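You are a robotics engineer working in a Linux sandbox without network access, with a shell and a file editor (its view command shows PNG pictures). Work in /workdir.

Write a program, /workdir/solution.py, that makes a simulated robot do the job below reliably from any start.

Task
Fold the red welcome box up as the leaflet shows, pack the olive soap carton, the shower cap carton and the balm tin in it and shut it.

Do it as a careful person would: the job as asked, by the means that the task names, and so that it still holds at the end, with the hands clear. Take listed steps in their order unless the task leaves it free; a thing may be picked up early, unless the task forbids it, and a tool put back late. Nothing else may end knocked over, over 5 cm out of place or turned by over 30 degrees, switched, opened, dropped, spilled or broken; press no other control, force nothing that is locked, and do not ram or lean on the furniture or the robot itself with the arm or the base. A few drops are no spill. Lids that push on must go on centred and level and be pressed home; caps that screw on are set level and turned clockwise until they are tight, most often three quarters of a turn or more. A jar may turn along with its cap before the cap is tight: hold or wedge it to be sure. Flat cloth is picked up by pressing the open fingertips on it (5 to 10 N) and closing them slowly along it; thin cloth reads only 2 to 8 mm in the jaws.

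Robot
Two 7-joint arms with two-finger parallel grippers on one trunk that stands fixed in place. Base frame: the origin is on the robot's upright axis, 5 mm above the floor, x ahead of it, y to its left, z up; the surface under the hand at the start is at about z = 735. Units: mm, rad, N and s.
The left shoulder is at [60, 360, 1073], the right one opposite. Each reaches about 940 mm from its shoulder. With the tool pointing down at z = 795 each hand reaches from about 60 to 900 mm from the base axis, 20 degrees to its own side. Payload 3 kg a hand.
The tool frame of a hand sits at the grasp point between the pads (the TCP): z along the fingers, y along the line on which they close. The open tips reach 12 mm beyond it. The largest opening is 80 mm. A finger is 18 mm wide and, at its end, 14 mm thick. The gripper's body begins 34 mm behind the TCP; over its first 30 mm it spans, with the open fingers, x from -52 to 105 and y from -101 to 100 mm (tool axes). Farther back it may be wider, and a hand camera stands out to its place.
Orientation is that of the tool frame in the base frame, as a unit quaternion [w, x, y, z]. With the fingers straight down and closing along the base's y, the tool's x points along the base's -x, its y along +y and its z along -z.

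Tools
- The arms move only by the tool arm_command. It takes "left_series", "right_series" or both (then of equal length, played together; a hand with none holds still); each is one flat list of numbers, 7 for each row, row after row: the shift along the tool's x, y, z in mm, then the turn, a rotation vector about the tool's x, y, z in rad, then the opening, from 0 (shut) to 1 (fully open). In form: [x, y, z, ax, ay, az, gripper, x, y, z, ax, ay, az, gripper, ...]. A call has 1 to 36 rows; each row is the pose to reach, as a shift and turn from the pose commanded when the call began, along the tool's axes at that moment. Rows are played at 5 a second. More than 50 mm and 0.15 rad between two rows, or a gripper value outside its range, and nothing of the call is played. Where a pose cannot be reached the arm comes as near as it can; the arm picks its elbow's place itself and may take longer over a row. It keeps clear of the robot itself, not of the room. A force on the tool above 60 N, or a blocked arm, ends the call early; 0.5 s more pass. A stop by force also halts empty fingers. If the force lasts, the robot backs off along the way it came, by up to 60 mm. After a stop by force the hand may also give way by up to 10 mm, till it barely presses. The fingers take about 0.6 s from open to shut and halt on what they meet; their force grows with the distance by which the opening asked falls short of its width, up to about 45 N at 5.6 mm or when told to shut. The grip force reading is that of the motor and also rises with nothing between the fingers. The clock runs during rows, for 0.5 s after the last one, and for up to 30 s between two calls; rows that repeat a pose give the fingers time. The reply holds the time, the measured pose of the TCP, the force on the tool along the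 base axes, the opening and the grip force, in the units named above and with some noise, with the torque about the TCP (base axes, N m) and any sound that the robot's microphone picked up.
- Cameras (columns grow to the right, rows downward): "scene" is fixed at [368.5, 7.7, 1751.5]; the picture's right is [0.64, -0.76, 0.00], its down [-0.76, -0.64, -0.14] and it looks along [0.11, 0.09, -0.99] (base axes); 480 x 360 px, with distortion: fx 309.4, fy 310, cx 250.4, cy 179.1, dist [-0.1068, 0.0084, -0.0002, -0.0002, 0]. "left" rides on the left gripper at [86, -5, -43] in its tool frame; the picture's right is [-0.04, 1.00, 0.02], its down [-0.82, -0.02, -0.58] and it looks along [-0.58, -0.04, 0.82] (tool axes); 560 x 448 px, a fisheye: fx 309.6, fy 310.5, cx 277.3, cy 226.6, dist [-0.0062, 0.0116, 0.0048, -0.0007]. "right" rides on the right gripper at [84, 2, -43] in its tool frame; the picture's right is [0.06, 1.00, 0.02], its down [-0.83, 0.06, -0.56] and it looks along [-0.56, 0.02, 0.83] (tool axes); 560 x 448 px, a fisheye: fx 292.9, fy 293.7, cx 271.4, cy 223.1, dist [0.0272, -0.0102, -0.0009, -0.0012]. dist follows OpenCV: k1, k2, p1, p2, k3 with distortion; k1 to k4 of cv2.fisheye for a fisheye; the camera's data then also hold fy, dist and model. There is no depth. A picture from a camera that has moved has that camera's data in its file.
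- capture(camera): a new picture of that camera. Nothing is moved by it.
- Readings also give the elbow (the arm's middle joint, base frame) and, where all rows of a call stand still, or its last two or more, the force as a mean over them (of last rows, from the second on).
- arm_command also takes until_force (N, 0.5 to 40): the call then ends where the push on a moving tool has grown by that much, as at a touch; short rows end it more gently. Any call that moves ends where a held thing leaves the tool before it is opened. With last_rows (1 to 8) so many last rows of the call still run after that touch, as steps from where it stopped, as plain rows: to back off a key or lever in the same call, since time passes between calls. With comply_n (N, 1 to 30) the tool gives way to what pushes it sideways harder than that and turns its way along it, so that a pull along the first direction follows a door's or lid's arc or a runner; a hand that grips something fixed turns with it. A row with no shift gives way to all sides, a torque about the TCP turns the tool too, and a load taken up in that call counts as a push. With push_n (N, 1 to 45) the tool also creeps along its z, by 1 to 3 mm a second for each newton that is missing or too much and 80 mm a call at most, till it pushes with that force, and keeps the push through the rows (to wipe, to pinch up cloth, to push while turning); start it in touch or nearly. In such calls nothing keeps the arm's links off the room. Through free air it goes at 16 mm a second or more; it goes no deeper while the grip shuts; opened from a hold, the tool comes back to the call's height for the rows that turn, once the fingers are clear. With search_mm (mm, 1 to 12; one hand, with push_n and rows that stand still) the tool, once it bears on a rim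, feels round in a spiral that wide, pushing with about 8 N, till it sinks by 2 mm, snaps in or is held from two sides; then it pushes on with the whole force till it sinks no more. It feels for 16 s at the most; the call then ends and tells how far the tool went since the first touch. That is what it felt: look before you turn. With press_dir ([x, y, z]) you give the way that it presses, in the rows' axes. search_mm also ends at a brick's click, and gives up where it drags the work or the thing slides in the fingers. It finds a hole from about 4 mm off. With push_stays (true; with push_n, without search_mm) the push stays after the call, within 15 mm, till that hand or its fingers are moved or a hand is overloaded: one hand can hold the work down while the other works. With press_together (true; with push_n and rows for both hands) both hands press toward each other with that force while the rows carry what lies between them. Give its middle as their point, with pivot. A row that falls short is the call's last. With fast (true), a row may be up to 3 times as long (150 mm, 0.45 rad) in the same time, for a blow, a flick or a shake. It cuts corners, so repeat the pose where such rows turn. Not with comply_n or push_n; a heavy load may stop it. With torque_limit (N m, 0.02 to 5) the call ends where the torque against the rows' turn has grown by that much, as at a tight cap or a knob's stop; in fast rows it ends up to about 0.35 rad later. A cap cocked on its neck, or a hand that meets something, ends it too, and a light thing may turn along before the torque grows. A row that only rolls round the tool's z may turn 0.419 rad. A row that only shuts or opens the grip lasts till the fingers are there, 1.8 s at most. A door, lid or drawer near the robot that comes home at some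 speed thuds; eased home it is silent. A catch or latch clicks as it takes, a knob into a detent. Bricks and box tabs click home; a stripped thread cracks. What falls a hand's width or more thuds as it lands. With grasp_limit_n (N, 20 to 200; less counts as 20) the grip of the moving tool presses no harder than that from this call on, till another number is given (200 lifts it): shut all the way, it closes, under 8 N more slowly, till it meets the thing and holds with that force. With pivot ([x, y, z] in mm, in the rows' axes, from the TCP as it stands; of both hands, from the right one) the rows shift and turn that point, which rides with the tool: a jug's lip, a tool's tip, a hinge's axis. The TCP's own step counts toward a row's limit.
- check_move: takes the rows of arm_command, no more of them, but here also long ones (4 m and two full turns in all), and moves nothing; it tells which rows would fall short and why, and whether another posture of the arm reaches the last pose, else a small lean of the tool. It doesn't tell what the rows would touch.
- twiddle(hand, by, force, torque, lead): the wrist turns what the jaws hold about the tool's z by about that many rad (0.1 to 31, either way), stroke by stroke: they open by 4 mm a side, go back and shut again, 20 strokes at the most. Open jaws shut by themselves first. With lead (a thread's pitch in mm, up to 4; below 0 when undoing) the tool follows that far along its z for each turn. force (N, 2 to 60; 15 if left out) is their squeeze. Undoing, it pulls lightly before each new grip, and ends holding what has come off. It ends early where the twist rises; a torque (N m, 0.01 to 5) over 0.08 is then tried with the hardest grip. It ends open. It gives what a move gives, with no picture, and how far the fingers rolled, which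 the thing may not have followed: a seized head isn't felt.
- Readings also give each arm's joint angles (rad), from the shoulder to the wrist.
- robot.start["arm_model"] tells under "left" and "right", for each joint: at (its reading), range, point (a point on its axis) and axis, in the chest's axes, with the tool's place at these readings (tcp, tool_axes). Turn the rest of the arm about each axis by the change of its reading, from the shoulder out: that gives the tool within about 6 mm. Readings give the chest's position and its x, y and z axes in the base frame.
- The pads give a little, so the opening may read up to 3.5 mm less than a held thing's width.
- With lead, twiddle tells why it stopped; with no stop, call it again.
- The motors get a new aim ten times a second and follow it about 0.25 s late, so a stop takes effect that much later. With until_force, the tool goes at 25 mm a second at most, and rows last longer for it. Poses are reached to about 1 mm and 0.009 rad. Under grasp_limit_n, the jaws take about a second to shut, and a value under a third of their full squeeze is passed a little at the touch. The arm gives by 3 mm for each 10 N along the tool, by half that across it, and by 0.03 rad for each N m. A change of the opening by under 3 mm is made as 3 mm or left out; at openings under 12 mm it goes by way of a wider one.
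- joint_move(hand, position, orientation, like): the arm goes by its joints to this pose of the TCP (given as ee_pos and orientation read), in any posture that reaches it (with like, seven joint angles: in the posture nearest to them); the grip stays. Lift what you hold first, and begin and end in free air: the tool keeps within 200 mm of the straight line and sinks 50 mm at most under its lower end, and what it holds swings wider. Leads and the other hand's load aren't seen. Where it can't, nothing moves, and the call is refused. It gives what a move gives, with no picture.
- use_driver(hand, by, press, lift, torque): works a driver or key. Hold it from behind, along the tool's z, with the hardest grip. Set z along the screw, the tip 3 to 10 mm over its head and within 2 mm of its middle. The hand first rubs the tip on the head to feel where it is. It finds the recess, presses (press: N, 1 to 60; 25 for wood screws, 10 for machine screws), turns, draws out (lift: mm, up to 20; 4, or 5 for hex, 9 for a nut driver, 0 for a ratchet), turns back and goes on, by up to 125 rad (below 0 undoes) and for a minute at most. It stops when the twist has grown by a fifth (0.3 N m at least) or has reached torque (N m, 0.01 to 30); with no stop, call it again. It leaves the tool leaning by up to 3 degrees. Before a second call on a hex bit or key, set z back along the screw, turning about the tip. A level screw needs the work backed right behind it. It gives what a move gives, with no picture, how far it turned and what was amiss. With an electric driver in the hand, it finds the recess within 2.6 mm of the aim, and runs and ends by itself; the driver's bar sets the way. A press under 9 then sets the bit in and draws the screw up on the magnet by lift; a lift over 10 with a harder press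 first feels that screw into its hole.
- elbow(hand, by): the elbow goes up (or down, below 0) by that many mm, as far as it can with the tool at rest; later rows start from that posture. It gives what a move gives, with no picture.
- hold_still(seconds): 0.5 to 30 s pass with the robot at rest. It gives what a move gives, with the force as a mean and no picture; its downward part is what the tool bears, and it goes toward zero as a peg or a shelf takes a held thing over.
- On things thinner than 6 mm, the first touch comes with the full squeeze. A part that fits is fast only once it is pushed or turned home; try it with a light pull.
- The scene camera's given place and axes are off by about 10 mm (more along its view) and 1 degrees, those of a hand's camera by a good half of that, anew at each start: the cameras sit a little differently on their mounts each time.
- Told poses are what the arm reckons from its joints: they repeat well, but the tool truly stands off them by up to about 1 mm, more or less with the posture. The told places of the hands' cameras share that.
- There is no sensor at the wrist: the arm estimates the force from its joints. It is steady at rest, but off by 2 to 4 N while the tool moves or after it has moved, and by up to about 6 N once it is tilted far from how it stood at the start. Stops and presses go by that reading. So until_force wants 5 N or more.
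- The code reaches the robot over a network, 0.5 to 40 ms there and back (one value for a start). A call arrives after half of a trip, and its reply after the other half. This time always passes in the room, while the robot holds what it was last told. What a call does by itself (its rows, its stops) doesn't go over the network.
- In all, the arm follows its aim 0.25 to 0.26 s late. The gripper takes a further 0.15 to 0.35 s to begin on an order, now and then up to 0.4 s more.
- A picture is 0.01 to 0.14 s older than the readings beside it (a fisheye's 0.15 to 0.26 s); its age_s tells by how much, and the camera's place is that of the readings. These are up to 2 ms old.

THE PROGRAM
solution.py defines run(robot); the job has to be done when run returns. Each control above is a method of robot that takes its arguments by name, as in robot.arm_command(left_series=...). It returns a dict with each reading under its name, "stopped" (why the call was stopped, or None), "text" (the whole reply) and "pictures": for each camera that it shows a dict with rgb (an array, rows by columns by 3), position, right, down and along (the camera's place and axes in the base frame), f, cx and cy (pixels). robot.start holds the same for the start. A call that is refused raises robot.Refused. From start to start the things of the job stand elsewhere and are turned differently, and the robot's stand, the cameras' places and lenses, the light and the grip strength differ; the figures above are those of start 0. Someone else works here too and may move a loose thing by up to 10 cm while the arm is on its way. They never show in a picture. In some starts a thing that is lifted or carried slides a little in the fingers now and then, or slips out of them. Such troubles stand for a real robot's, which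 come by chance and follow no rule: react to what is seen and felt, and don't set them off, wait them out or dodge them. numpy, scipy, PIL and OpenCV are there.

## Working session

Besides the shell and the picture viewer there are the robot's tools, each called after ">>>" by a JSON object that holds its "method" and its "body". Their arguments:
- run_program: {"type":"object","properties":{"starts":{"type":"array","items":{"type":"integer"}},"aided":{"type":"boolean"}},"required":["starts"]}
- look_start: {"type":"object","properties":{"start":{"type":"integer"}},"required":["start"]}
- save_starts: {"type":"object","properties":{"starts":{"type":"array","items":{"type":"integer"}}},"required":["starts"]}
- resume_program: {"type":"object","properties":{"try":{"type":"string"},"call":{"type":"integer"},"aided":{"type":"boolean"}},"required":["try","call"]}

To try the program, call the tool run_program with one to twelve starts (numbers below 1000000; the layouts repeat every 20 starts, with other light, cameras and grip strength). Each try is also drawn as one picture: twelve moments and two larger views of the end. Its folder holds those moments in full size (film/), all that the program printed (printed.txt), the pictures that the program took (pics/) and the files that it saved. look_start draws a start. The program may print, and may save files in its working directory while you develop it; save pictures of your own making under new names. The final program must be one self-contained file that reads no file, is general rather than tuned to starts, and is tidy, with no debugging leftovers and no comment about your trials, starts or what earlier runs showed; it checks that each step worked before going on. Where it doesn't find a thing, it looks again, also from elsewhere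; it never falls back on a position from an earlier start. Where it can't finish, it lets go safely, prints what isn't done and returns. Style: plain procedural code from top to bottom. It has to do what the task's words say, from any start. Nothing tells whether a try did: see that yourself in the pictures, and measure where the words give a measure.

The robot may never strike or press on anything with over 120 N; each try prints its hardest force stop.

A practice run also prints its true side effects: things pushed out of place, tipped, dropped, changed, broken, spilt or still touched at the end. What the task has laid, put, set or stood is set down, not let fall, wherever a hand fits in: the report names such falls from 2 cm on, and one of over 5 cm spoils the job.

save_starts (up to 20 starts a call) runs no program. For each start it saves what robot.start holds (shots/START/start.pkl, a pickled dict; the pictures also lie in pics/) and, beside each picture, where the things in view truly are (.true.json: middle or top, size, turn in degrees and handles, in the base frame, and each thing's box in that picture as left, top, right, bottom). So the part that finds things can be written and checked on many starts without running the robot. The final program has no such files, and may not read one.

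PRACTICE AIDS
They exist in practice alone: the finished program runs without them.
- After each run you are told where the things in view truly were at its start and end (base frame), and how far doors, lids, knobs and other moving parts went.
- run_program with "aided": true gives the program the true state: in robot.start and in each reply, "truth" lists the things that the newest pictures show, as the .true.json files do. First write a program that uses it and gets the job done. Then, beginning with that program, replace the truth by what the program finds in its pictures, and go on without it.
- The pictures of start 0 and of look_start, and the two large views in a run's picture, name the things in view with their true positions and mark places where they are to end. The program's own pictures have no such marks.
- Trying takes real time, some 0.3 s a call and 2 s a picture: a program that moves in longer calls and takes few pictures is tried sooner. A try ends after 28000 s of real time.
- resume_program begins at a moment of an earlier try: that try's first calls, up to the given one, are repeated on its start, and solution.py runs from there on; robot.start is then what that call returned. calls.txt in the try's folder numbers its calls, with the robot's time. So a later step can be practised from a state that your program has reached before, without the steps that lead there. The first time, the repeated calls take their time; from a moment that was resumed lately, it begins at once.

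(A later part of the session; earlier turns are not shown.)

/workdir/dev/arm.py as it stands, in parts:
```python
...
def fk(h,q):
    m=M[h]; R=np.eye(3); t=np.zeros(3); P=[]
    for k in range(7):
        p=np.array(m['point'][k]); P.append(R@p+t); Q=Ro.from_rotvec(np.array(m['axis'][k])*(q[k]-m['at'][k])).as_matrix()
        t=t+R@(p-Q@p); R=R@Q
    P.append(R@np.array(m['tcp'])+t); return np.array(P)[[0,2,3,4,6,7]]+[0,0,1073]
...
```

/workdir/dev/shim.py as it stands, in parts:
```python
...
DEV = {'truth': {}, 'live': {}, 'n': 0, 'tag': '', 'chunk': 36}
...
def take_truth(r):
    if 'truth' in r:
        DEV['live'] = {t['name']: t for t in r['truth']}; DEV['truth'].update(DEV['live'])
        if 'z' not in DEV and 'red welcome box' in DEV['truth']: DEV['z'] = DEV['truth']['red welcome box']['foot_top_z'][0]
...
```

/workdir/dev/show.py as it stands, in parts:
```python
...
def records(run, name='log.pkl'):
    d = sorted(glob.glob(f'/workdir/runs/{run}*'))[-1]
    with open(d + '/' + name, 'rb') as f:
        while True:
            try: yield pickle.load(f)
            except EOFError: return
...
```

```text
truly, parts that move: red welcome box right back ear turns from 90 (shut) to 0 (open) degrees: 0 at the start, 0 to 0 on the way, 0 at the end; red welcome box right lid wing turns from 90 (shut) to 0 (open) degrees: 0 at the start, 0 to 0 on the way, 0 at the end; red welcome box back wall turns from 90 (shut) to 0 (open) degrees: -0 at the start, -0 to -0 on the way, -0 at the end; red welcome box right side turns from 90 (shut) to 0 (open) degrees: -0 at the start, -0 to -0 on the way, -0 at the end; red welcome box lid turns from 90 (shut) to 0 (open) degrees: -0 at the start, -0 to -0 on the way, -0 at the end; red welcome box lid flap turns from 90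 (shut) to 0 (open) degrees: 0 at the start, 0 to 0 on the way, 0 at the end; red welcome box left back ear turns from 90 (shut) to 0 (open) degrees: 0 at the start, 0 to 0 on the way, 0 at the end; red welcome box left lid wing turns from 90 (shut) to 0 (open) degrees: 0 at the start, 0 to 0 on the way, 0 at the end
cmp survey x=559-0.2 y=136-1.0 z=749-0.2 yaw=-15-0.0

start 3: the program ran to its end; ended at 32 s after 29 calls; force stops 0; side effects: none; picture: runs/037_start3/film.png
truly, at the start (base frame, mm): red welcome box middle [461.0, 357.0, 734.0], turned 8.0 degrees; olive soap carton middle [429.0, -38.0, 748.0], turned 5.0 degrees; red welcome box inside top [461.0, 359.0, 736.0], turned 8.0 degrees; shower cap carton middle [400.0, -103.0, 746.0], turned 88.0 degrees; balm tin middle [392.0, -197.0, 746.0], turned -33.0 degrees; red welcome box right front ear middle [585.0, 281.0, 734.0], turned to -0.0 degrees (shut 90.0, open 0.0); red welcome box right side middle [572.0, 372.0, 734.0], turned to -0.0 degrees (shut 90.0, open 0.0); red welcome box front wall middle [474.0, 266.0, 734.0], turned to -0.0 degrees (shut 90.0, open 0.0); red welcome box wall top middle [478.0, 237.0, 734.0], turned to -0.0 degrees (shut 90.0, open 0.0); red welcome box inner wall middle [481.0, 209.0, 734.0], turned to -0.0 degrees (shut 90.0, open 0.0); box leaflet middle [743.0, 155.0, 866.0], turned -97.0 degrees; fire extinguisher middle [663.0, -349.0, 899.0], turned -178.0 degrees; red welcome box right back ear middle [560.0, 463.0, 734.0], turned to 0.0 degrees (shut 90.0, open 0.0); red welcome box back wall middle [449.0, 449.0, 734.0], turned to -0.0 degrees (shut 90.0, open 0.0); red welcome box left front ear middle [363.0, 250.0, 734.0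], turned to -0.0 degrees (shut 90.0, open 0.0); red welcome box left side middle [350.0, 342.0, 734.0], turned to -0.0 degrees (shut 90.0, open 0.0)
truly, at the end (base frame, mm): red welcome box middle [461.0, 357.0, 734.0], turned 8.0 degrees; olive soap carton middle [429.0, -38.0, 748.0], turned 5.0 degrees; red welcome box inside top [461.0, 359.0, 736.0], turned 8.0 degrees; shower cap carton middle [400.0, -103.0, 746.0], turned 88.0 degrees; balm tin middle [392.0, -197.0, 746.0], turned -33.0 degrees; toiletries tray middle [412.0, -105.0, 739.0], turned 163.0 degrees; red welcome box right side middle [572.0, 372.0, 734.0], turned to -0.0 degrees (shut 90.0, open 0.0); red welcome box front wall middle [474.0, 266.0, 734.0], turned to -0.0 degrees (shut 90.0, open 0.0); red welcome box back wall middle [449.0, 449.0, 734.0], turned to -0.0 degrees (shut 90.0, open 0.0); red welcome box wall top middle [478.0, 237.0, 734.0], turned to -0.0 degrees (shut 90.0, open 0.0); red welcome box right front ear middle [585.0, 281.0, 734.0], turned to -0.0 degrees (shut 90.0, open 0.0); red welcome box right back ear middle [560.0, 463.0, 734.0], turned to 0.0 degrees (shut 90.0, open 0.0); fire extinguisher middle [663.0, -349.0, 899.0], turned -178.0 degrees; red welcome box left side middle [350.0, 342.0, 734.0], turned to -0.0 degrees (shut 90.0, open 0.0); red welcome box inner wall middle [481.0, 209.0, 734.0], turned to -0.0 degrees (shut 90.0, open 0.0); red welcome box left front ear middle [363.0, 250.0, 734.0], turned to -0.0 degrees (shut 90.0, open 0.0)
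truly, parts that move: red welcome box right front ear turns from 90 (shut) to 0 (open) degrees: -0 at the start, -0 to -0 on the way, -0 at the end; red welcome box right side turns from 90 (shut) to 0 (open) degrees: -0 at the start, -0 to -0 on the way, -0 at the end; red welcome box front wall turns from 90 (shut) to 0 (open) degrees: -0 at the start, -0 to -0 on the way, -0 at the end; red welcome box wall top turns from 90 (shut) to 0 (open) degrees: -0 at the start, -0 to -0 on the way, -0 at the end; red welcome box inner wall turns from 90 (shut) to 0 (open) degrees: -0 at the start, -0 to -0 on the way, -0 at the end; red welcome box right back ear turns from 90 (shut) to 0 (open) degrees: 0 at the start, 0 to 0 on the way, 0 at the end; red welcome box back wall turns from 90 (shut) to 0 (open) degrees: -0 at the start, -0 to -0 on the way, -0 at the end; red welcome box left front ear turns from 90 (shut) to 0 (open) degrees: -0 at the start, -0 to -0 on the way, -0 at the end
cmp survey x=461+0.6 y=357-0.5 z=733+0.7 yaw=8+0.0

start 4: the program ran to its end; ended at 39 s after 29 calls; force stops 0; side effects: none; picture: runs/037_start4/film.png
truly, at the start (base frame, mm): red welcome box middle [523.0, 251.0, 751.0], turned 24.0 degrees; olive soap carton middle [650.0, -154.0, 763.0], turned -111.0 degrees; red welcome box inside top [523.0, 253.0, 753.0], turned 24.0 degrees; shower cap carton middle [571.0, -209.0, 762.0], turned -126.0 degrees; balm tin middle [474.0, -228.0, 763.0], turned -5.0 degrees; toiletries tray middle [572.0, -197.0, 755.0], turned 109.0 degrees; fire extinguisher middle [677.0, -421.0, 917.0], turned 177.0 degrees; red welcome box back wall middle [486.0, 336.0, 751.0], turned to -0.0 degrees (shut 90.0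, open 0.0); red welcome box right back ear middle [589.0, 380.0, 751.0], turned to 0.0 degrees (shut 90.0, open 0.0); red welcome box right side middle [626.0, 296.0, 751.0], turned to -0.0 degrees (shut 90.0, open 0.0); red welcome box lid middle [452.0, 415.0, 751.0], turned to -0.0 degrees (shut 90.0, open 0.0); red welcome box right lid wing middle [543.0, 458.0, 751.0], turned to 0.0 degrees (shut 90.0, open 0.0); red welcome box front wall middle [560.0, 167.0, 751.0], turned to -0.0 degrees (shut 90.0, open 0.0); red welcome box left back ear middle [384.0, 290.0, 751.0], turned to 0.0 degrees (shut 90.0, open 0.0); red welcome box left side middle [421.0, 206.0, 751.0], turned to -0.0 degrees (shut 90.0, open 0.0); red welcome box right front ear middle [663.0, 211.0, 751.0], turned to -0.0 degrees (shut 90.0, open 0.0)
truly, at the end (base frame, mm): red welcome box middle [523.0, 251.0, 751.0], turned 24.0 degrees; olive soap carton middle [650.0, -154.0, 763.0], turned -111.0 degrees; red welcome box inside top [523.0, 253.0, 753.0], turned 24.0 degrees; shower cap carton middle [571.0, -209.0, 762.0], turned -126.0 degrees; balm tin middle [474.0, -228.0, 763.0], turned -5.0 degrees; toiletries tray middle [572.0, -197.0, 755.0], turned 109.0 degrees; fire extinguisher middle [677.0, -421.0, 917.0], turned 177.0 degrees; red welcome box back wall middle [486.0, 336.0, 751.0], turned to -0.0 degrees (shut 90.0, open 0.0); red welcome box lid middle [452.0, 415.0, 751.0], turned to -0.0 degrees (shut 90.0, open 0.0); red welcome box right back ear middle [589.0, 380.0, 751.0], turned to 0.0 degrees (shut 90.0, open 0.0); red welcome box right lid wing middle [543.0, 458.0, 751.0], turned to 0.0 degrees (shut 90.0, open 0.0); red welcome box left back ear middle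 [384.0, 290.0, 751.0], turned to 0.0 degrees (shut 90.0, open 0.0); red welcome box left lid wing middle [358.0, 378.0, 751.0], turned to 0.0 degrees (shut 90.0, open 0.0); red welcome box lid flap middle [419.0, 491.0, 751.0], turned to 0.0 degrees (shut 90.0, open 0.0); red welcome box right side middle [626.0, 296.0, 751.0], turned to -0.0 degrees (shut 90.0, open 0.0); red welcome box left side middle [421.0, 206.0, 751.0], turned to -0.0 degrees (shut 90.0, open 0.0)
truly, parts that move: red welcome box back wall turns from 90 (shut) to 0 (open) degrees: -0 at the start, -0 to -0 on the way, -0 at the end; red welcome box right back ear turns from 90 (shut) to 0 (open) degrees: 0 at the start, 0 to 0 on the way, 0 at the end; red welcome box right side turns from 90 (shut) to 0 (open) degrees: -0 at the start, -0 to -0 on the way, -0 at the end; red welcome box lid turns from 90 (shut) to 0 (open) degrees: -0 at the start, -0 to -0 on the way, -0 at the end; red welcome box right lid wing turns from 90 (shut) to 0 (open) degrees: 0 at the start, 0 to 0 on the way, 0 at the end; red welcome box front wall turns from 90 (shut) to 0 (open) degrees: -0 at the start, -0 to -0 on the way, -0 at the end; red welcome box left back ear turns from 90 (shut) to 0 (open) degrees: 0 at the start, 0 to 0 on the way, 0 at the end; red welcome box left side turns from 90 (shut) to 0 (open) degrees: -0 at the start, -0 to -0 on the way, -0 at the end
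cmp survey x=523+1.2 y=251-1.1 z=750+0.0 yaw=24+0.0

start 5: the program crashed; ended at 31 s after 24 calls; force stops 0; side effects: none; picture: runs/037_start5/film.png
truly, at the start (base frame, mm): red welcome box middle [571.0, 240.0, 732.0], turned -6.0 degrees; olive soap carton middle [733.0, -164.0, 744.0], turned -75.0 degrees; red welcome box inside top [571.0, 241.0, 734.0], turned -6.0 degrees; shower cap carton middle [643.0, -167.0, 744.0], turned 122.0 degrees; balm tin middle [574.0, -179.0, 744.0], turned -84.0 degrees; fire extinguisher middle [736.0, -398.0, 899.0], turned 173.0 degrees; red welcome box left side middle [460.0, 252.0, 732.0], turned to -0.0 degrees (shut 90.0, open 0.0); red welcome box left back ear middle [470.0, 343.0, 732.0], turned to 0.0 degrees (shut 90.0, open 0.0); red welcome box left front ear middle [449.0, 160.0, 732.0], turned to -0.0 degrees (shut 90.0, open 0.0); red welcome box back wall middle [581.0, 331.0, 732.0], turned to -0.0 degrees (shut 90.0, open 0.0); red welcome box front wall middle [561.0, 148.0, 732.0], turned to -0.0 degrees (shut 90.0, open 0.0); red welcome box wall top middle [557.0, 119.0, 732.0], turned to -0.0 degrees (shut 90.0, open 0.0); red welcome box inner wall middle [554.0, 91.0, 732.0], turned to -0.0 degrees (shut 90.0, open 0.0); red welcome box left lid wing middle [491.0, 432.0, 732.0], turned to 0.0 degrees (shut 90.0, open 0.0); red welcome box lid middle [591.0, 418.0, 732.0], turned to -0.0 degrees (shut 90.0, open 0.0); red welcome box right side middle [682.0, 227.0, 732.0], turned to -0.0 degrees (shut 90.0, open 0.0)
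truly, at the end (base frame, mm): red welcome box middle [571.0, 240.0, 732.0], turned -6.0 degrees; olive soap carton middle [733.0, -164.0, 744.0], turned -75.0 degrees; red welcome box inside top [571.0, 241.0, 734.0], turned -6.0 degrees; shower cap carton middle [643.0, -167.0, 744.0], turned 122.0 degrees; balm tin middle [574.0, -179.0, 744.0], turned -84.0 degrees; toiletries tray middle [652.0, -172.0, 737.0], turned 85.0 degrees; fire extinguisher middle [736.0, -398.0, 899.0], turned 173.0 degrees; red welcome box left back ear middle [470.0, 343.0, 732.0], turned to 0.0 degrees (shut 90.0, open 0.0); red welcome box left lid wing middle [491.0, 432.0, 732.0], turned to 0.0 degrees (shut 90.0, open 0.0); red welcome box inner wall middle [554.0, 91.0, 732.0], turned to -0.0 degrees (shut 90.0, open 0.0); red welcome box back wall middle [581.0, 331.0, 732.0], turned to -0.0 degrees (shut 90.0, open 0.0); red welcome box left side middle [460.0, 252.0, 732.0], turned to -0.0 degrees (shut 90.0, open 0.0); red welcome box lid middle [591.0, 418.0, 732.0], turned to -0.0 degrees (shut 90.0, open 0.0); red welcome box right front ear middle [672.0, 135.0, 732.0], turned to -0.0 degrees (shut 90.0, open 0.0); red welcome box wall top middle [557.0, 119.0, 732.0], turned to -0.0 degrees (shut 90.0, open 0.0); red welcome box lid flap middle [601.0, 500.0, 732.0], turned to 0.0 degrees (shut 90.0, open 0.0)
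truly, parts that move: red welcome box left side turns from 90 (shut) to 0 (open) degrees: -0 at the start, -0 to -0 on the way, -0 at the end; red welcome box left back ear turns from 90 (shut) to 0 (open) degrees: 0 at the start, 0 to 0 on the way, 0 at the end; red welcome box left front ear turns from 90 (shut) to 0 (open) degrees: -0 at the start, -0 to -0 on the way, -0 at the end; red welcome box back wall turns from 90 (shut) to 0 (open) degrees: -0 at the start, -0 to -0 on the way, -0 at the end; red welcome box front wall turns from 90 (shut) to 0 (open) degrees: -0 at the start, -0 to -0 on the way, -0 at the end; red welcome box wall top turns from 90 (shut) to 0 (open) degrees: -0 at the start, -0 to -0 on the way, -0 at the end; red welcome box inner wall turns from 90 (shut) to 0 (open) degrees: -0 at the start, -0 to -0 on the way, -0 at the end; red welcome box left lid wing turns from 90 (shut) to 0 (open) degrees: 0 at the start, 0 to 0 on the way, 0 at the end
cmp survey x=571+0.5 y=240-0.4 z=731+0.1 yaw=-6-0.0
Traceback (most recent call last):
  File "solution.py", line 1021, in run
    travel({'right': (np.array([*t['centre'][:2], state['box']['z'] + 95]), attitude(h), 80)}, 95)
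    ~~~~~~^^^^^^^^^^^^^^^^^^^^^^^^^^^^^^^^^^^^^^^^^^^^^^^^^^^^^^^^^^^^^^^^^^^^^^^^^^^^^^^^^^^^^^^^
  File "solution.py", line 283, in travel
    move(across, wait=1)
    ~~~~^^^^^^^^^^^^^^^^
  File "solution.py", line 250, in move
    raise RuntimeError("a hand could not reach its place" if outcome == "short" else "a hand met something on its way")
RuntimeError: a hand met something on its way

start 6: the program ran to its end; ended at 34 s after 29 calls; force stops 0; side effects: none; picture: runs/037_start6/film.png
truly, at the start (base frame, mm): red welcome box middle [564.0, 238.0, 742.0], turned -168.0 degrees; olive soap carton middle [622.0, -251.0, 754.0], turned 123.0 degrees; red welcome box inside top [565.0, 237.0, 743.0], turned -168.0 degrees; shower cap carton middle [703.0, -271.0, 753.0], turned -88.0 degrees; balm tin middle [562.0, -171.0, 753.0], turned -33.0 degrees; red welcome box right side middle [454.0, 216.0, 742.0], turned to -0.0 degrees (shut 90.0, open 0.0); red welcome box right front ear middle [436.0, 306.0, 742.0], turned to -0.0 degrees (shut 90.0, open 0.0); red welcome box front wall middle [546.0, 329.0, 742.0], turned to -0.0 degrees (shut 90.0, open 0.0); red welcome box wall top middle [540.0, 357.0, 742.0], turned to -0.0 degrees (shut 90.0, open 0.0); red welcome box inner wall middle [534.0, 385.0, 742.0], turned to -0.0 degrees (shut 90.0, open 0.0); red welcome box right back ear middle [473.0, 126.0, 742.0], turned to 0.0 degrees (shut 90.0, open 0.0); red welcome box back wall middle [583.0, 148.0, 742.0], turned to -0.0 degrees (shut 90.0, open 0.0); red welcome box left side middle [674.0, 261.0, 742.0], turned to -0.0 degrees (shut 90.0, open 0.0); red welcome box left front ear middle [655.0, 352.0, 742.0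], turned to -0.0 degrees (shut 90.0, open 0.0); toiletries tray middle [625.0, -229.0, 747.0], turned 66.0 degrees; red welcome box right lid wing middle [502.0, 39.0, 742.0], turned to 0.0 degrees (shut 90.0, open 0.0)
truly, at the end (base frame, mm): red welcome box middle [564.0, 238.0, 742.0], turned -168.0 degrees; olive soap carton middle [622.0, -251.0, 754.0], turned 123.0 degrees; red welcome box inside top [565.0, 237.0, 743.0], turned -168.0 degrees; shower cap carton middle [703.0, -271.0, 753.0], turned -88.0 degrees; balm tin middle [562.0, -171.0, 753.0], turned -33.0 degrees; toiletries tray middle [625.0, -229.0, 747.0], turned 66.0 degrees; red welcome box lid flap middle [617.0, -18.0, 742.0], turned to 0.0 degrees (shut 90.0, open 0.0); red welcome box right lid wing middle [502.0, 39.0, 742.0], turned to 0.0 degrees (shut 90.0, open 0.0); red welcome box lid middle [601.0, 63.0, 742.0], turned to -0.0 degrees (shut 90.0, open 0.0); red welcome box wall top middle [540.0, 357.0, 742.0], turned to -0.0 degrees (shut 90.0, open 0.0); red welcome box inner wall middle [534.0, 385.0, 742.0], turned to -0.0 degrees (shut 90.0, open 0.0); red welcome box front wall middle [546.0, 329.0, 742.0], turned to -0.0 degrees (shut 90.0, open 0.0); red welcome box right front ear middle [436.0, 306.0, 742.0], turned to -0.0 degrees (shut 90.0, open 0.0); red welcome box left lid wing middle [700.0, 81.0, 742.0], turned to 0.0 degrees (shut 90.0, open 0.0); red welcome box right side middle [454.0, 216.0, 742.0], turned to -0.0 degrees (shut 90.0, open 0.0); red welcome box left front ear middle [655.0, 352.0, 742.0], turned to -0.0 degrees (shut 90.0, open 0.0)
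truly, parts that move: red welcome box right side turns from 90 (shut) to 0 (open) degrees: -0 at the start, -0 to -0 on the way, -0 at the end; red welcome box right front ear turns from 90 (shut) to 0 (open) degrees: -0 at the start, -0 to -0 on the way, -0 at the end; red welcome box front wall turns from 90 (shut) to 0 (open) degrees: -0 at the start, -0 to -0 on the way, -0 at the end; red welcome box wall top turns from 90 (shut) to 0 (open) degrees: -0 at the start, -0 to -0 on the way, -0 at the end; red welcome box inner wall turns from 90 (shut) to 0 (open) degrees: -0 at the start, -0 to -0 on the way, -0 at the end; red welcome box right back ear turns from 90 (shut) to 0 (open) degrees: 0 at the start, 0 to 0 on the way, 0 at the end; red welcome box back wall turns from 90 (shut) to 0 (open) degrees: -0 at the start, -0 to -0 on the way, -0 at the end; red welcome box left side turns from 90 (shut) to 0 (open) degrees: -0 at the start, -0 to -0 on the way, -0 at the end
cmp survey x=564-0.1 y=238+1.4 z=740+0.3 yaw=-168+0.0

start 7: the program ran to its end; ended at 36 s after 29 calls; force stops 0; side effects: none; picture: runs/037_start7/film.png
truly, at the start (base frame, mm): red welcome box middle [574.0, 186.0, 736.0], turned 154.0 degrees; olive soap carton middle [487.0, -168.0, 748.0], turned -112.0 degrees; red welcome box inside top [573.0, 184.0, 738.0], turned 154.0 degrees; shower cap carton middle [396.0, -194.0, 748.0], turned 30.0 degrees; balm tin middle [559.0, -169.0, 748.0], turned -10.0 degrees; toiletries tray middle [473.0, -184.0, 741.0], turned -98.0 degrees; fire extinguisher middle [613.0, -507.0, 902.0], turned 170.0 degrees; red welcome box wall top middle [626.0, 295.0, 736.0], turned to -0.0 degrees (shut 90.0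, open 0.0); red welcome box inner wall middle [638.0, 321.0, 736.0], turned to -0.0 degrees (shut 90.0, open 0.0); red welcome box left lid wing middle [587.0, -22.0, 736.0], turned to 0.0 degrees (shut 90.0, open 0.0); box leaflet middle [811.0, 10.0, 867.0], turned -113.0 degrees; red welcome box front wall middle [614.0, 269.0, 736.0], turned to -0.0 degrees (shut 90.0, open 0.0); red welcome box right front ear middle [513.0, 318.0, 736.0], turned to -0.0 degrees (shut 90.0, open 0.0); red welcome box right side middle [473.0, 234.0, 736.0], turned to -0.0 degrees (shut 90.0, open 0.0); red welcome box lid flap middle [461.0, -50.0, 736.0], turned to 0.0 degrees (shut 90.0, open 0.0); red welcome box left front ear middle [715.0, 221.0, 736.0], turned to -0.0 degrees (shut 90.0, open 0.0)
truly, at the end (base frame, mm): red welcome box middle [574.0, 186.0, 736.0], turned 154.0 degrees; olive soap carton middle [487.0, -168.0, 748.0], turned -112.0 degrees; red welcome box inside top [573.0, 184.0, 738.0], turned 154.0 degrees; shower cap carton middle [396.0, -194.0, 748.0], turned 30.0 degrees; balm tin middle [559.0, -169.0, 748.0], turned -10.0 degrees; toiletries tray middle [473.0, -184.0, 741.0], turned -98.0 degrees; red welcome box left lid wing middle [587.0, -22.0, 736.0], turned to 0.0 degrees (shut 90.0, open 0.0); red welcome box lid flap middle [461.0, -50.0, 736.0], turned to 0.0 degrees (shut 90.0, open 0.0); red welcome box lid middle [497.0, 24.0, 736.0], turned to -0.0 degrees (shut 90.0, open 0.0); red welcome box left back ear middle [635.0, 55.0, 736.0], turned to 0.0 degrees (shut 90.0, open 0.0); red welcome box right front ear middle [513.0, 318.0, 736.0], turned to -0.0 degrees (shut 90.0, open 0.0); red welcome box back wall middle [534.0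, 103.0, 736.0], turned to -0.0 degrees (shut 90.0, open 0.0); red welcome box right lid wing middle [404.0, 65.0, 736.0], turned to 0.0 degrees (shut 90.0, open 0.0); box leaflet middle [811.0, 10.0, 867.0], turned -113.0 degrees; red welcome box right side middle [473.0, 234.0, 736.0], turned to -0.0 degrees (shut 90.0, open 0.0); red welcome box wall top middle [626.0, 295.0, 736.0], turned to -0.0 degrees (shut 90.0, open 0.0)
truly, parts that move: red welcome box wall top turns from 90 (shut) to 0 (open) degrees: -0 at the start, -0 to -0 on the way, -0 at the end; red welcome box inner wall turns from 90 (shut) to 0 (open) degrees: -0 at the start, -0 to -0 on the way, -0 at the end; red welcome box left lid wing turns from 90 (shut) to 0 (open) degrees: 0 at the start, 0 to 0 on the way, 0 at the end; red welcome box front wall turns from 90 (shut) to 0 (open) degrees: -0 at the start, -0 to -0 on the way, -0 at the end; red welcome box right front ear turns from 90 (shut) to 0 (open) degrees: -0 at the start, -0 to -0 on the way, -0 at the end; red welcome box right side turns from 90 (shut) to 0 (open) degrees: -0 at the start, -0 to -0 on the way, -0 at the end; red welcome box lid flap turns from 90 (shut) to 0 (open) degrees: 0 at the start, 0 to 0 on the way, 0 at the end; red welcome box left front ear turns from 90 (shut) to 0 (open) degrees: -0 at the start, -0 to -0 on the way, -0 at the end
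cmp survey x=574+0.3 y=186+1.0 z=735+0.7 yaw=154+0.2

start 8: the program ran to its end; ended at 34 s after 29 calls; force stops 0; side effects: none; picture: runs/037_start8/film.png
truly, at the start (base frame, mm): red welcome box middle [686.0, 209.0, 741.0], turned 158.0 degrees; olive soap carton middle [622.0, -185.0, 754.0], turned -103.0 degrees; red welcome box inside top [685.0, 208.0, 742.0], turned 158.0 degrees; shower cap carton middle [533.0, -172.0, 752.0], turned 102.0 degrees; balm tin middle [707.0, -176.0, 752.0], turned -24.0 degrees; red welcome box right side middle [582.0, 252.0, 741.0], turned to -0.0 degrees (shut 90.0, open 0.0); red welcome box right front ear middle [618.0, 337.0, 741.0], turned to -0.0 degrees (shut 90.0, open 0.0); red welcome box right back ear middle [547.0, 167.0, 741.0], turned to 0.0 degrees (shut 90.0, open 0.0); red welcome box front wall middle [721.0, 294.0, 741.0], turned to -0.0 degrees (shut 90.0, open 0.0); red welcome box back wall middle [650.0, 124.0, 741.0], turned to -0.0 degrees (shut 90.0, open 0.0); red welcome box wall top middle [732.0, 321.0, 741.0], turned to -0.0 degrees (shut 90.0, open 0.0); red welcome box inner wall middle [743.0, 347.0, 741.0], turned to -0.0 degrees (shut 90.0, open 0.0); red welcome box left side middle [789.0, 166.0, 741.0], turned to -0.0 degrees (shut 90.0, open 0.0); red welcome box right lid wing middle [523.0, 79.0, 741.0], turned to 0.0 degrees (shut 90.0, open 0.0); red welcome box lid middle [617.0, 44.0, 741.0], turned to -0.0 degrees (shut 90.0, open 0.0); red welcome box left front ear middle [825.0, 252.0, 741.0], turned to -0.0 degrees (shut 90.0, open 0.0)
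truly, at the end (base frame, mm): red welcome box middle [686.0, 209.0, 741.0], turned 158.0 degrees; olive soap carton middle [622.0, -185.0, 754.0], turned -103.0 degrees; red welcome box inside top [685.0, 208.0, 742.0], turned 158.0 degrees; shower cap carton middle [533.0, -172.0, 752.0], turned 102.0 degrees; balm tin middle [707.0, -176.0, 752.0], turned -24.0 degrees; toiletries tray middle [617.0, -173.0, 745.0], turned -102.0 degrees; red welcome box left lid wing middle [709.0, 2.0, 741.0], turned to 0.0 degrees (shut 90.0, open 0.0); red welcome box lid flap middle [586.0, -33.0, 741.0], turned to 0.0 degrees (shut 90.0, open 0.0); red welcome box lid middle [617.0, 44.0, 741.0], turned to -0.0 degrees (shut 90.0, open 0.0); red welcome box left back ear middle [754.0, 82.0, 741.0], turned to 0.0 degrees (shut 90.0, open 0.0); red welcome box right front ear middle [618.0, 337.0, 741.0], turned to -0.0 degrees (shut 90.0, open 0.0); red welcome box right side middle [582.0, 252.0, 741.0], turned to -0.0 degrees (shut 90.0, open 0.0); box leaflet middle [1015.0, -71.0, 872.0], turned -88.0 degrees; red welcome box back wall middle [650.0, 124.0, 741.0], turned to -0.0 degrees (shut 90.0, open 0.0); red welcome box right lid wing middle [523.0, 79.0, 741.0], turned to 0.0 degrees (shut 90.0, open 0.0); fire extinguisher middle [764.0, -517.0, 906.0], turned 167.0 degrees
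truly, parts that move: red welcome box right side turns from 90 (shut) to 0 (open) degrees: -0 at the start, -0 to -0 on the way, -0 at the end; red welcome box right front ear turns from 90 (shut) to 0 (open) degrees: -0 at the start, -0 to -0 on the way, -0 at the end; red welcome box right back ear turns from 90 (shut) to 0 (open) degrees: 0 at the start, 0 to 0 on the way, 0 at the end; red welcome box front wall turns from 90 (shut) to 0 (open) degrees: -0 at the start, -0 to -0 on the way, -0 at the end; red welcome box back wall turns from 90 (shut) to 0 (open) degrees: -0 at the start, -0 to -0 on the way, -0 at the end; red welcome box wall top turns from 90 (shut) to 0 (open) degrees: -0 at the start, -0 to -0 on the way, -0 at the end; red welcome box inner wall turns from 90 (shut) to 0 (open) degrees: -0 at the start, -0 to -0 on the way, -0 at the end; red welcome box left side turns from 90 (shut) to 0 (open) degrees: -0 at the start, -0 to -0 on the way, -0 at the end
cmp survey x=686+1.4 y=209+1.6 z=739+0.4 yaw=158-0.0

start 15: the program ran to its end; ended at 37 s after 29 calls; force stops 0; side effects: none; picture: runs/037_start15/film.png
truly, at the start (base frame, mm): red welcome box middle [671.0, 201.0, 732.0], turned 120.0 degrees; olive soap carton middle [601.0, -223.0, 744.0], turned 107.0 degrees; red welcome box inside top [670.0, 200.0, 733.0], turned 120.0 degrees; shower cap carton middle [521.0, -228.0, 743.0], turned 121.0 degrees; balm tin middle [660.0, -186.0, 744.0], turned 142.0 degrees; toiletries tray middle [604.0, -207.0, 736.0], turned -78.0 degrees; red welcome box right back ear middle [535.0, 251.0, 732.0], turned to 0.0 degrees (shut 90.0, open 0.0); fire extinguisher middle [764.0, -468.0, 899.0], turned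 169.0 degrees; red welcome box right lid wing middle [463.0, 195.0, 732.0], turned to 0.0 degrees (shut 90.0, open 0.0); red welcome box right side middle [614.0, 298.0, 732.0], turned to 0.0 degrees (shut 90.0, open 0.0); red welcome box back wall middle [592.0, 154.0, 732.0], turned to -0.0 degrees (shut 90.0, open 0.0); red welcome box lid middle [517.0, 110.0, 732.0], turned to -0.0 degrees (shut 90.0, open 0.0); red welcome box right front ear middle [694.0, 344.0, 732.0], turned to -0.0 degrees (shut 90.0, open 0.0); red welcome box lid flap middle [446.0, 68.0, 732.0], turned to 0.0 degrees (shut 90.0, open 0.0); red welcome box front wall middle [751.0, 248.0, 732.0], turned to -0.0 degrees (shut 90.0, open 0.0); red welcome box left back ear middle [649.0, 58.0, 732.0], turned to 0.0 degrees (shut 90.0, open 0.0)
truly, at the end (base frame, mm): red welcome box middle [671.0, 201.0, 732.0], turned 120.0 degrees; olive soap carton middle [601.0, -223.0, 744.0], turned 107.0 degrees; red welcome box inside top [670.0, 200.0, 733.0], turned 120.0 degrees; shower cap carton middle [521.0, -228.0, 743.0], turned 121.0 degrees; balm tin middle [660.0, -186.0, 744.0], turned 142.0 degrees; toiletries tray middle [604.0, -207.0, 736.0], turned -78.0 degrees; red welcome box left lid wing middle [565.0, 21.0, 732.0], turned to 0.0 degrees (shut 90.0, open 0.0); red welcome box left back ear middle [649.0, 58.0, 732.0], turned to 0.0 degrees (shut 90.0, open 0.0); fire extinguisher middle [764.0, -468.0, 899.0], turned 169.0 degrees; red welcome box right back ear middle [535.0, 251.0, 732.0], turned to 0.0 degrees (shut 90.0, open 0.0); red welcome box right side middle [614.0, 298.0, 732.0], turned to 0.0 degrees (shut 90.0, open 0.0); red welcome box left side middle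 [728.0, 104.0, 732.0], turned to -0.0 degrees (shut 90.0, open 0.0); box leaflet middle [967.0, -61.0, 863.0], turned -95.0 degrees; red welcome box right lid wing middle [463.0, 195.0, 732.0], turned to 0.0 degrees (shut 90.0, open 0.0); red welcome box lid middle [517.0, 110.0, 732.0], turned to -0.0 degrees (shut 90.0, open 0.0); red welcome box right front ear middle [694.0, 344.0, 732.0], turned to -0.0 degrees (shut 90.0, open 0.0)
truly, parts that move: red welcome box right back ear turns from 90 (shut) to 0 (open) degrees: 0 at the start, 0 to 0 on the way, 0 at the end; red welcome box right lid wing turns from 90 (shut) to 0 (open) degrees: 0 at the start, 0 to 0 on the way, 0 at the end; red welcome box right side turns from 90 (shut) to 0 (open) degrees: 0 at the start, 0 to 0 on the way, 0 at the end; red welcome box back wall turns from 90 (shut) to 0 (open) degrees: -0 at the start, -0 to -0 on the way, -0 at the end; red welcome box lid turns from 90 (shut) to 0 (open) degrees: -0 at the start, -0 to -0 on the way, -0 at the end; red welcome box right front ear turns from 90 (shut) to 0 (open) degrees: -0 at the start, -0 to -0 on the way, -0 at the end; red welcome box lid flap turns from 90 (shut) to 0 (open) degrees: 0 at the start, 0 to 0 on the way, 0 at the end; red welcome box front wall turns from 90 (shut) to 0 (open) degrees: -0 at the start, -0 to -0 on the way, -0 at the end
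cmp survey x=671+2.2 y=201+0.8 z=730+0.8 yaw=121-0.2

start 16: the program ran to its end; ended at 33 s after 29 calls; force stops 0; side effects: none; picture: runs/037_start16/film.png
truly, at the start (base frame, mm): red welcome box middle [586.0, 183.0, 733.0], turned 27.0 degrees; olive soap carton middle [685.0, -223.0, 744.0], turned -76.0 degrees; red welcome box inside top [585.0, 184.0, 734.0], turned 27.0 degrees; shower cap carton middle [665.0, -144.0, 744.0], turned 70.0 degrees; balm tin middle [702.0, -39.0, 744.0], turned 177.0 degrees; toiletries tray middle [691.0, -138.0, 737.0], turned -12.0 degrees; red welcome box back wall middle [543.0, 265.0, 733.0], turned to -0.0 degrees (shut 90.0, open 0.0); red welcome box inner wall middle [655.0, 50.0, 733.0], turned to -0.0 degrees (shut 90.0, open 0.0); red welcome box lid middle [503.0, 342.0, 733.0], turned to -0.0 degrees (shut 90.0, open 0.0); red welcome box left back ear middle [444.0, 213.0, 733.0], turned to 0.0 degrees (shut 90.0, open 0.0); red welcome box left lid wing middle [412.0, 298.0, 733.0], turned to 0.0 degrees (shut 90.0, open 0.0); red welcome box right back ear middle [643.0, 316.0, 733.0], turned to 0.0 degrees (shut 90.0, open 0.0); red welcome box left side middle [486.0, 131.0, 733.0], turned to -0.0 degrees (shut 90.0, open 0.0); red welcome box wall top middle [642.0, 75.0, 733.0], turned to -0.0 degrees (shut 90.0, open 0.0); red welcome box right lid wing middle [591.0, 391.0, 733.0], turned to 0.0 degrees (shut 90.0, open 0.0); red welcome box left front ear middle [529.0, 49.0, 733.0], turned to -0.0 degrees (shut 90.0, open 0.0)
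truly, at the end (base frame, mm): red welcome box middle [586.0, 183.0, 733.0], turned 27.0 degrees; olive soap carton middle [685.0, -223.0, 744.0], turned -76.0 degrees; red welcome box inside top [585.0, 184.0, 734.0], turned 27.0 degrees; shower cap carton middle [665.0, -144.0, 744.0], turned 70.0 degrees; balm tin middle [702.0, -39.0, 744.0], turned 177.0 degrees; toiletries tray middle [691.0, -138.0, 737.0], turned -12.0 degrees; red welcome box inner wall middle [655.0, 50.0, 733.0], turned to -0.0 degrees (shut 90.0, open 0.0); red welcome box wall top middle [642.0, 75.0, 733.0], turned to -0.0 degrees (shut 90.0, open 0.0); red welcome box front wall middle [628.0, 101.0, 733.0], turned to -0.0 degrees (shut 90.0, open 0.0); red welcome box right front ear middle [728.0, 153.0, 733.0], turned to -0.0 degrees (shut 90.0, open 0.0); red welcome box left front ear middle [529.0, 49.0, 733.0], turned to -0.0 degrees (shut 90.0, open 0.0); red welcome box lid middle [503.0, 342.0, 733.0], turned to -0.0 degrees (shut 90.0, open 0.0); red welcome box lid flap middle [465.0, 415.0, 733.0], turned to 0.0 degrees (shut 90.0, open 0.0); red welcome box right side middle [685.0, 235.0, 733.0], turned to -0.0 degrees (shut 90.0, open 0.0); red welcome box left side middle [486.0, 131.0, 733.0], turned to -0.0 degrees (shut 90.0, open 0.0); red welcome box left lid wing middle [412.0, 298.0, 733.0], turned to 0.0 degrees (shut 90.0, open 0.0)
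truly, parts that move: red welcome box back wall turns from 90 (shut) to 0 (open) degrees: -0 at the start, -0 to -0 on the way, -0 at the end; red welcome box inner wall turns from 90 (shut) to 0 (open) degrees: -0 at the start, -0 to -0 on the way, -0 at the end; red welcome box lid turns from 90 (shut) to 0 (open) degrees: -0 at the start, -0 to -0 on the way, -0 at the end; red welcome box left back ear turns from 90 (shut) to 0 (open) degrees: 0 at the start, 0 to 0 on the way, 0 at the end; red welcome box left lid wing turns from 90 (shut) to 0 (open) degrees: 0 at the start, 0 to 0 on the way, 0 at the end; red welcome box right back ear turns from 90 (shut) to 0 (open) degrees: 0 at the start, 0 to 0 on the way, 0 at the end; red welcome box left side turns from 90 (shut) to 0 (open) degrees: -0 at the start, -0 to -0 on the way, -0 at the end; red welcome box wall top turns from 90 (shut) to 0 (open) degrees: -0 at the start, -0 to -0 on the way, -0 at the end
cmp survey x=586-0.2 y=183-1.2 z=731+0.4 yaw=27+0.0

start 17: the program ran to its end; ended at 38 s after 29 calls; force stops 0; side effects: none; picture: runs/037_start17/film.png
truly, at the start (base frame, mm): red welcome box middle [519.0, 93.0, 735.0], turned 27.0 degrees; olive soap carton middle [540.0, -169.0, 747.0], turned -122.0 degrees; red welcome box inside top [519.0, 94.0, 736.0], turned 27.0 degrees; shower cap carton middle [556.0, -250.0, 747.0], turned -154.0 degrees; balm tin middle [564.0, -320.0, 747.0], turned 75.0 degrees; red welcome box right side middle [619.0, 144.0, 735.0], turned to -0.0 degrees (shut 90.0, open 0.0); red welcome box right front ear middle [661.0, 61.0, 735.0], turned to -0.0 degrees (shut 90.0, open 0.0); red welcome box right back ear middle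 [578.0, 225.0, 735.0], turned to 0.0 degrees (shut 90.0, open 0.0); red welcome box front wall middle [561.0, 11.0, 735.0], turned to -0.0 degrees (shut 90.0, open 0.0); red welcome box wall top middle [574.0, -15.0, 735.0], turned to -0.0 degrees (shut 90.0, open 0.0); box leaflet middle [842.0, -53.0, 866.0], turned -104.0 degrees; red welcome box inner wall middle [587.0, -41.0, 735.0], turned to 0.0 degrees (shut 90.0, open 0.0); red welcome box back wall middle [478.0, 175.0, 735.0], turned to -0.0 degrees (shut 90.0, open 0.0); toiletries tray middle [567.0, -232.0, 740.0], turned -173.0 degrees; red welcome box right lid wing middle [527.0, 301.0, 735.0], turned to 0.0 degrees (shut 90.0, open 0.0); red welcome box left side middle [419.0, 42.0, 735.0], turned to -0.0 degrees (shut 90.0, open 0.0)
truly, at the end (base frame, mm): red welcome box middle [519.0, 93.0, 735.0], turned 27.0 degrees; olive soap carton middle [540.0, -169.0, 747.0], turned -122.0 degrees; red welcome box inside top [519.0, 94.0, 736.0], turned 27.0 degrees; shower cap carton middle [556.0, -250.0, 747.0], turned -154.0 degrees; balm tin middle [564.0, -320.0, 747.0], turned 75.0 degrees; toiletries tray middle [567.0, -232.0, 740.0], turned -173.0 degrees; fire extinguisher middle [668.0, -548.0, 900.0], turned 172.0 degrees; red welcome box right lid wing middle [527.0, 301.0, 735.0], turned to 0.0 degrees (shut 90.0, open 0.0); red welcome box lid flap middle [401.0, 326.0, 735.0], turned to 0.0 degrees (shut 90.0, open 0.0); red welcome box inner wall middle [587.0, -41.0, 735.0], turned to 0.0 degrees (shut 90.0, open 0.0); red welcome box lid middle [438.0, 253.0, 735.0], turned to -0.0 degrees (shut 90.0, open 0.0); red welcome box left front ear middle [461.0, -40.0, 735.0], turned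 to -0.0 degrees (shut 90.0, open 0.0); red welcome box wall top middle [574.0, -15.0, 735.0], turned to -0.0 degrees (shut 90.0, open 0.0); red welcome box right back ear middle [578.0, 225.0, 735.0], turned to 0.0 degrees (shut 90.0, open 0.0); red welcome box back wall middle [478.0, 175.0, 735.0], turned to -0.0 degrees (shut 90.0, open 0.0); red welcome box front wall middle [561.0, 11.0, 735.0], turned to -0.0 degrees (shut 90.0, open 0.0)
truly, parts that move: red welcome box right side turns from 90 (shut) to 0 (open) degrees: -0 at the start, -0 to -0 on the way, -0 at the end; red welcome box right front ear turns from 90 (shut) to 0 (open) degrees: -0 at the start, -0 to -0 on the way, -0 at the end; red welcome box right back ear turns from 90 (shut) to 0 (open) degrees: 0 at the start, 0 to 0 on the way, 0 at the end; red welcome box front wall turns from 90 (shut) to 0 (open) degrees: -0 at the start, -0 to -0 on the way, -0 at the end; red welcome box wall top turns from 90 (shut) to 0 (open) degrees: -0 at the start, -0 to -0 on the way, -0 at the end; red welcome box inner wall turns from 90 (shut) to 0 (open) degrees: 0 at the start, 0 to 0 on the way, 0 at the end; red welcome box back wall turns from 90 (shut) to 0 (open) degrees: -0 at the start, -0 to -0 on the way, -0 at the end; red welcome box right lid wing turns from 90 (shut) to 0 (open) degrees: 0 at the start, 0 to 0 on the way, 0 at the end
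cmp survey x=519+0.0 y=93-0.6 z=733+1.2 yaw=27+0.1
```

```bash
cd /workdir; python3 dev/show.py 037_start5 20-30; cat dev/arm.py; python3 - <<'E'
import sys; sys.path.insert(0,'dev')
from v import *
r=list(records('037_start5'))[-1]; print(r['text'][:900]); 
for r in records('037_start5'): take_truth(r)
print(DEV['truth']['fire extinguisher'])
E
ls runs/037_start5/film
```

```text
== items
21 t26 R(205.9,-382.3,94.3)F(0,-1,1)w79.9 box(-1,0,0,0)
22 t27
24 t31 R(135.0,-385.2,91.9)F(1,0,0) STOP stopped in row 14 (right hand): the arm was blocked (forearm | the right forearm leant on something, up to 58 N | hardest press of base, trunk or arm so far: 53 N
import sys,pickle; sys.path.insert(0,'dev')
from show import records
import numpy as np
from scipy.spatial.transform import Rotation as Ro
M=pickle.load(open('shots/18/start.pkl','rb'))['arm_model']
def fk(h,q):
    m=M[h]; R=np.eye(3); t=np.zeros(3); P=[]
    for k in range(7):
        p=np.array(m['point'][k]); P.append(R@p+t); Q=Ro.from_rotvec(np.array(m['axis'][k])*(q[k]-m['at'][k])).as_matrix()
        t=t+R@(p-Q@p); R=R@Q
    P.append(R@np.array(m['tcp'])+t); return np.array(P)[[0,2,3,4,6,7]]+[0,0,1073]
def gaps(r):
    A,B=[fk(h,r[h+'_joint angles']) for h in ('left','right')]; s=np.linspace(0,1,20)[:,None]; N='upper elbow fore wrist hand'.split()
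    return sorted((round(np.linalg.norm((A[i]+s*(A[i+1]-A[i]))[:,None]-(B[j]+s*(B[j+1]-B[j])),axis=-1).min()),N[i],N[j]) for i in range(5) for j in range(5)),A,B
if __name__=='__main__':
    for run,n in [a.split(':') for a in sys.argv[1:]]:
        r=[r for r in records(run) if r['n']==int(n)][0]; g,A,B=gaps(r); print(run,n,g[:6]); print(A[2:].round().tolist(),B[2:].round().tolist())
t: 31.0
left_ee_pos: [489.8, 359.9, 1012.8]
left_orientation: [0.0, 0.0, 1.0, 0.0]
left_contact_force: [-0.1, -1.9, -0.4]
left_wrist_torque: [0.2, 0.26, -0.05]
left_gripper_width: 79.9
left_gripper_force: 0.0
left_joint angles: [0.22, -0.284, -0.218, 2.534, -0.079, 0.888, 0.061]
left_elbow: [52.9, 379.9, 1398.9]
right_ee_pos: [662.1, -158.7, 835.0]
right_orientation: [-0.001, -0.046, 0.999, 0.0]
right_contact_force: [0.5, -0.4, -0.3]
right_wrist_torque: [0.05, 0.1, -0.12]
right_gripper_width: 79.9
right_gripper_force: 0.0
right_joint angles: [0.251, 0.586, 0.075, 1.881, -0.065, 0.677, 0.272]
right_elbow: [293.9, -293.9, 1290.9]
right joints allow a turn about the tool's z of: [2.443, -4.363]
the right forearm leant on something, up to 58 N
chest position: [0.2, -0.1, 1072.8]
chest axes: [[1.0, 0.0, 0.0], [0.0, 1.0, 0.0001], [0.0, -0.0001, 1.0]]
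hardest press of base, trunk or arm so far:
{'name': 'fire extinguisher', 'centre': [736.0, -398.0, 899.0], 'size': [196.0, 164.0, 500.0], 'yaw': 173.0, 'tilt': 0, 'foot_top_z': [649.0, 1150.0], 'handles': [[684.0, -383.0, 1078.0]]}
00_0s.png
01_6s.png
02_6s.png
03_11s.png
04_11s.png
05_19s.png
06_19s.png
07_26s.png
08_26s.png
09_31s.png
10_31s.png
11_31s.png
```

View /workdir/runs/037_start5/film.png

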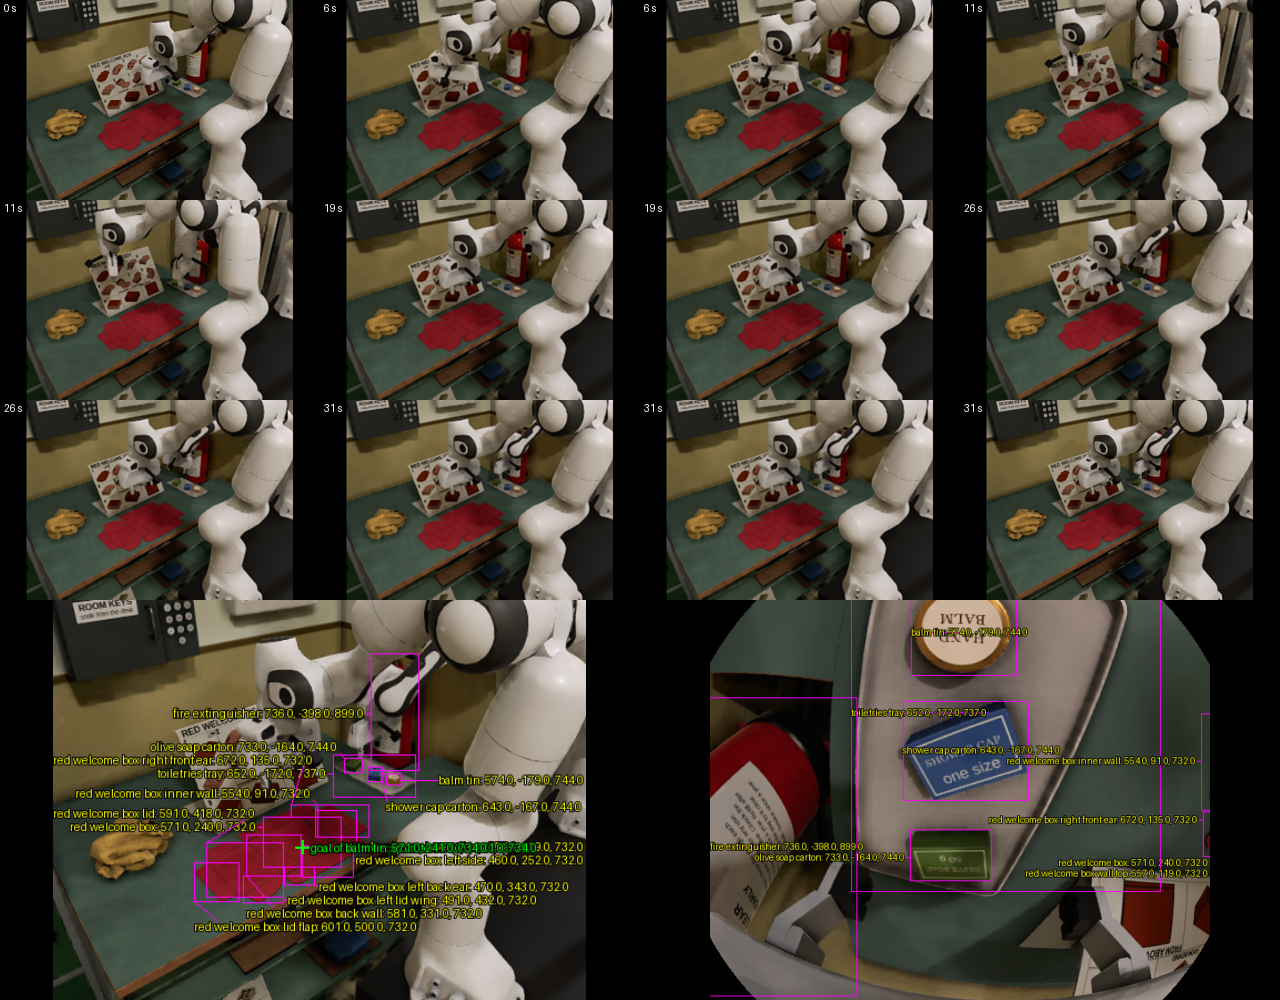

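```bash
cd /workdir && python3 - <<'E'
import cv2,numpy as np,sys
sys.path.insert(0,'dev')
a=cv2.imread('runs/037_start5/film/10_31s.png'); b=cv2.imread('shots/5/pics/000_scene.png'); c=cv2.imread('runs/037_start5/film/03_11s.png'); d=cv2.imread(sorted(__import__('glob').glob('runs/037_start5/pics/*right.png'))[-3])
print(a.shape)
f=lambda i:cv2.convertScaleAbs(cv2.resize(i,(800,600),interpolation=cv2.INTER_CUBIC),alpha=1.4)
cv2.imwrite('tmp/a.png',np.vstack([np.hstack([f(a),f(b)]),np.hstack([f(c),f(d)])]))
from arm import *
for r in records('037_start5'):
    if r['n'] in (18,21,24): print(r['right_joint angles'], fk('right',r['right_joint angles']).round().tolist(), r['stopped'], r['text'][-300:])
E
```

```text
(400, 640, 3)
[0.445, -0.309, 0.072, 2.536, 0.024, 0.915, 0.497] [[60.0, -360.0, 1073.0], [-27.0, -401.0, 1374.0], [42.0, -362.0, 1399.0], [352.0, -191.0, 1230.0], [429.0, -150.0, 1123.0], [429.0, -150.0, 1023.0]] None ght_gripper_force: 0.1
right_joint angles: [0.445, -0.309, 0.072, 2.536, 0.024, 0.915, 0.497]
right_elbow: [41.9, -362.0, 1399.0]
right joints allow a turn about the tool's z of: [2.269, -4.887]
chest position: [0.2, 0.1, 1072.8]
chest axes: [[1.0, 0.0, 0.0], [0.0, 1.0, -0.0001], [0.0, 0.0001, 1.0]]
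[0.36, 0.757, -0.091, 1.566, 0.086, 0.827, 1.546] [[60.0, -360.0, 1073.0], [263.0, -284.0, 1303.0], [322.0, -270.0, 1246.0], [648.0, -184.0, 1045.0], [733.0, -164.0, 938.0], [733.0, -164.0, 838.0]] None  79.9
right_gripper_force: 0.0
right_joint angles: [0.36, 0.757, -0.091, 1.566, 0.086, 0.827, 1.546]
right_elbow: [322.1, -270.1, 1246.0]
right joints allow a turn about the tool's z of: [0.873, -5.76]
chest position: [0.3, 0.0, 1072.8]
chest axes: [[1.0, 0.0, 0.0], [0.0, 1.0, 0.0], [0.0, 0.0, 1.0]]
[0.251, 0.586, 0.075, 1.881, -0.065, 0.677, 0.272] [[60.0, -360.0, 1073.0], [229.0, -317.0, 1336.0], [294.0, -294.0, 1291.0], [581.0, -190.0, 1043.0], [663.0, -159.0, 936.0], [663.0, -158.0, 836.0]] stopped in row 14 (right hand): the arm was blocked (forearm on something outside); the commanded pose is now the measured one N
chest position: [0.2, -0.1, 1072.8]
chest axes: [[1.0, 0.0, 0.0], [0.0, 1.0, 0.0001], [0.0, -0.0001, 1.0]]
hardest press of base, trunk or arm so far: 53 N
stops so far: 1
stopped in row 14 (right hand): the arm was blocked (forearm on something outside); the commanded pose is now the measured one
```

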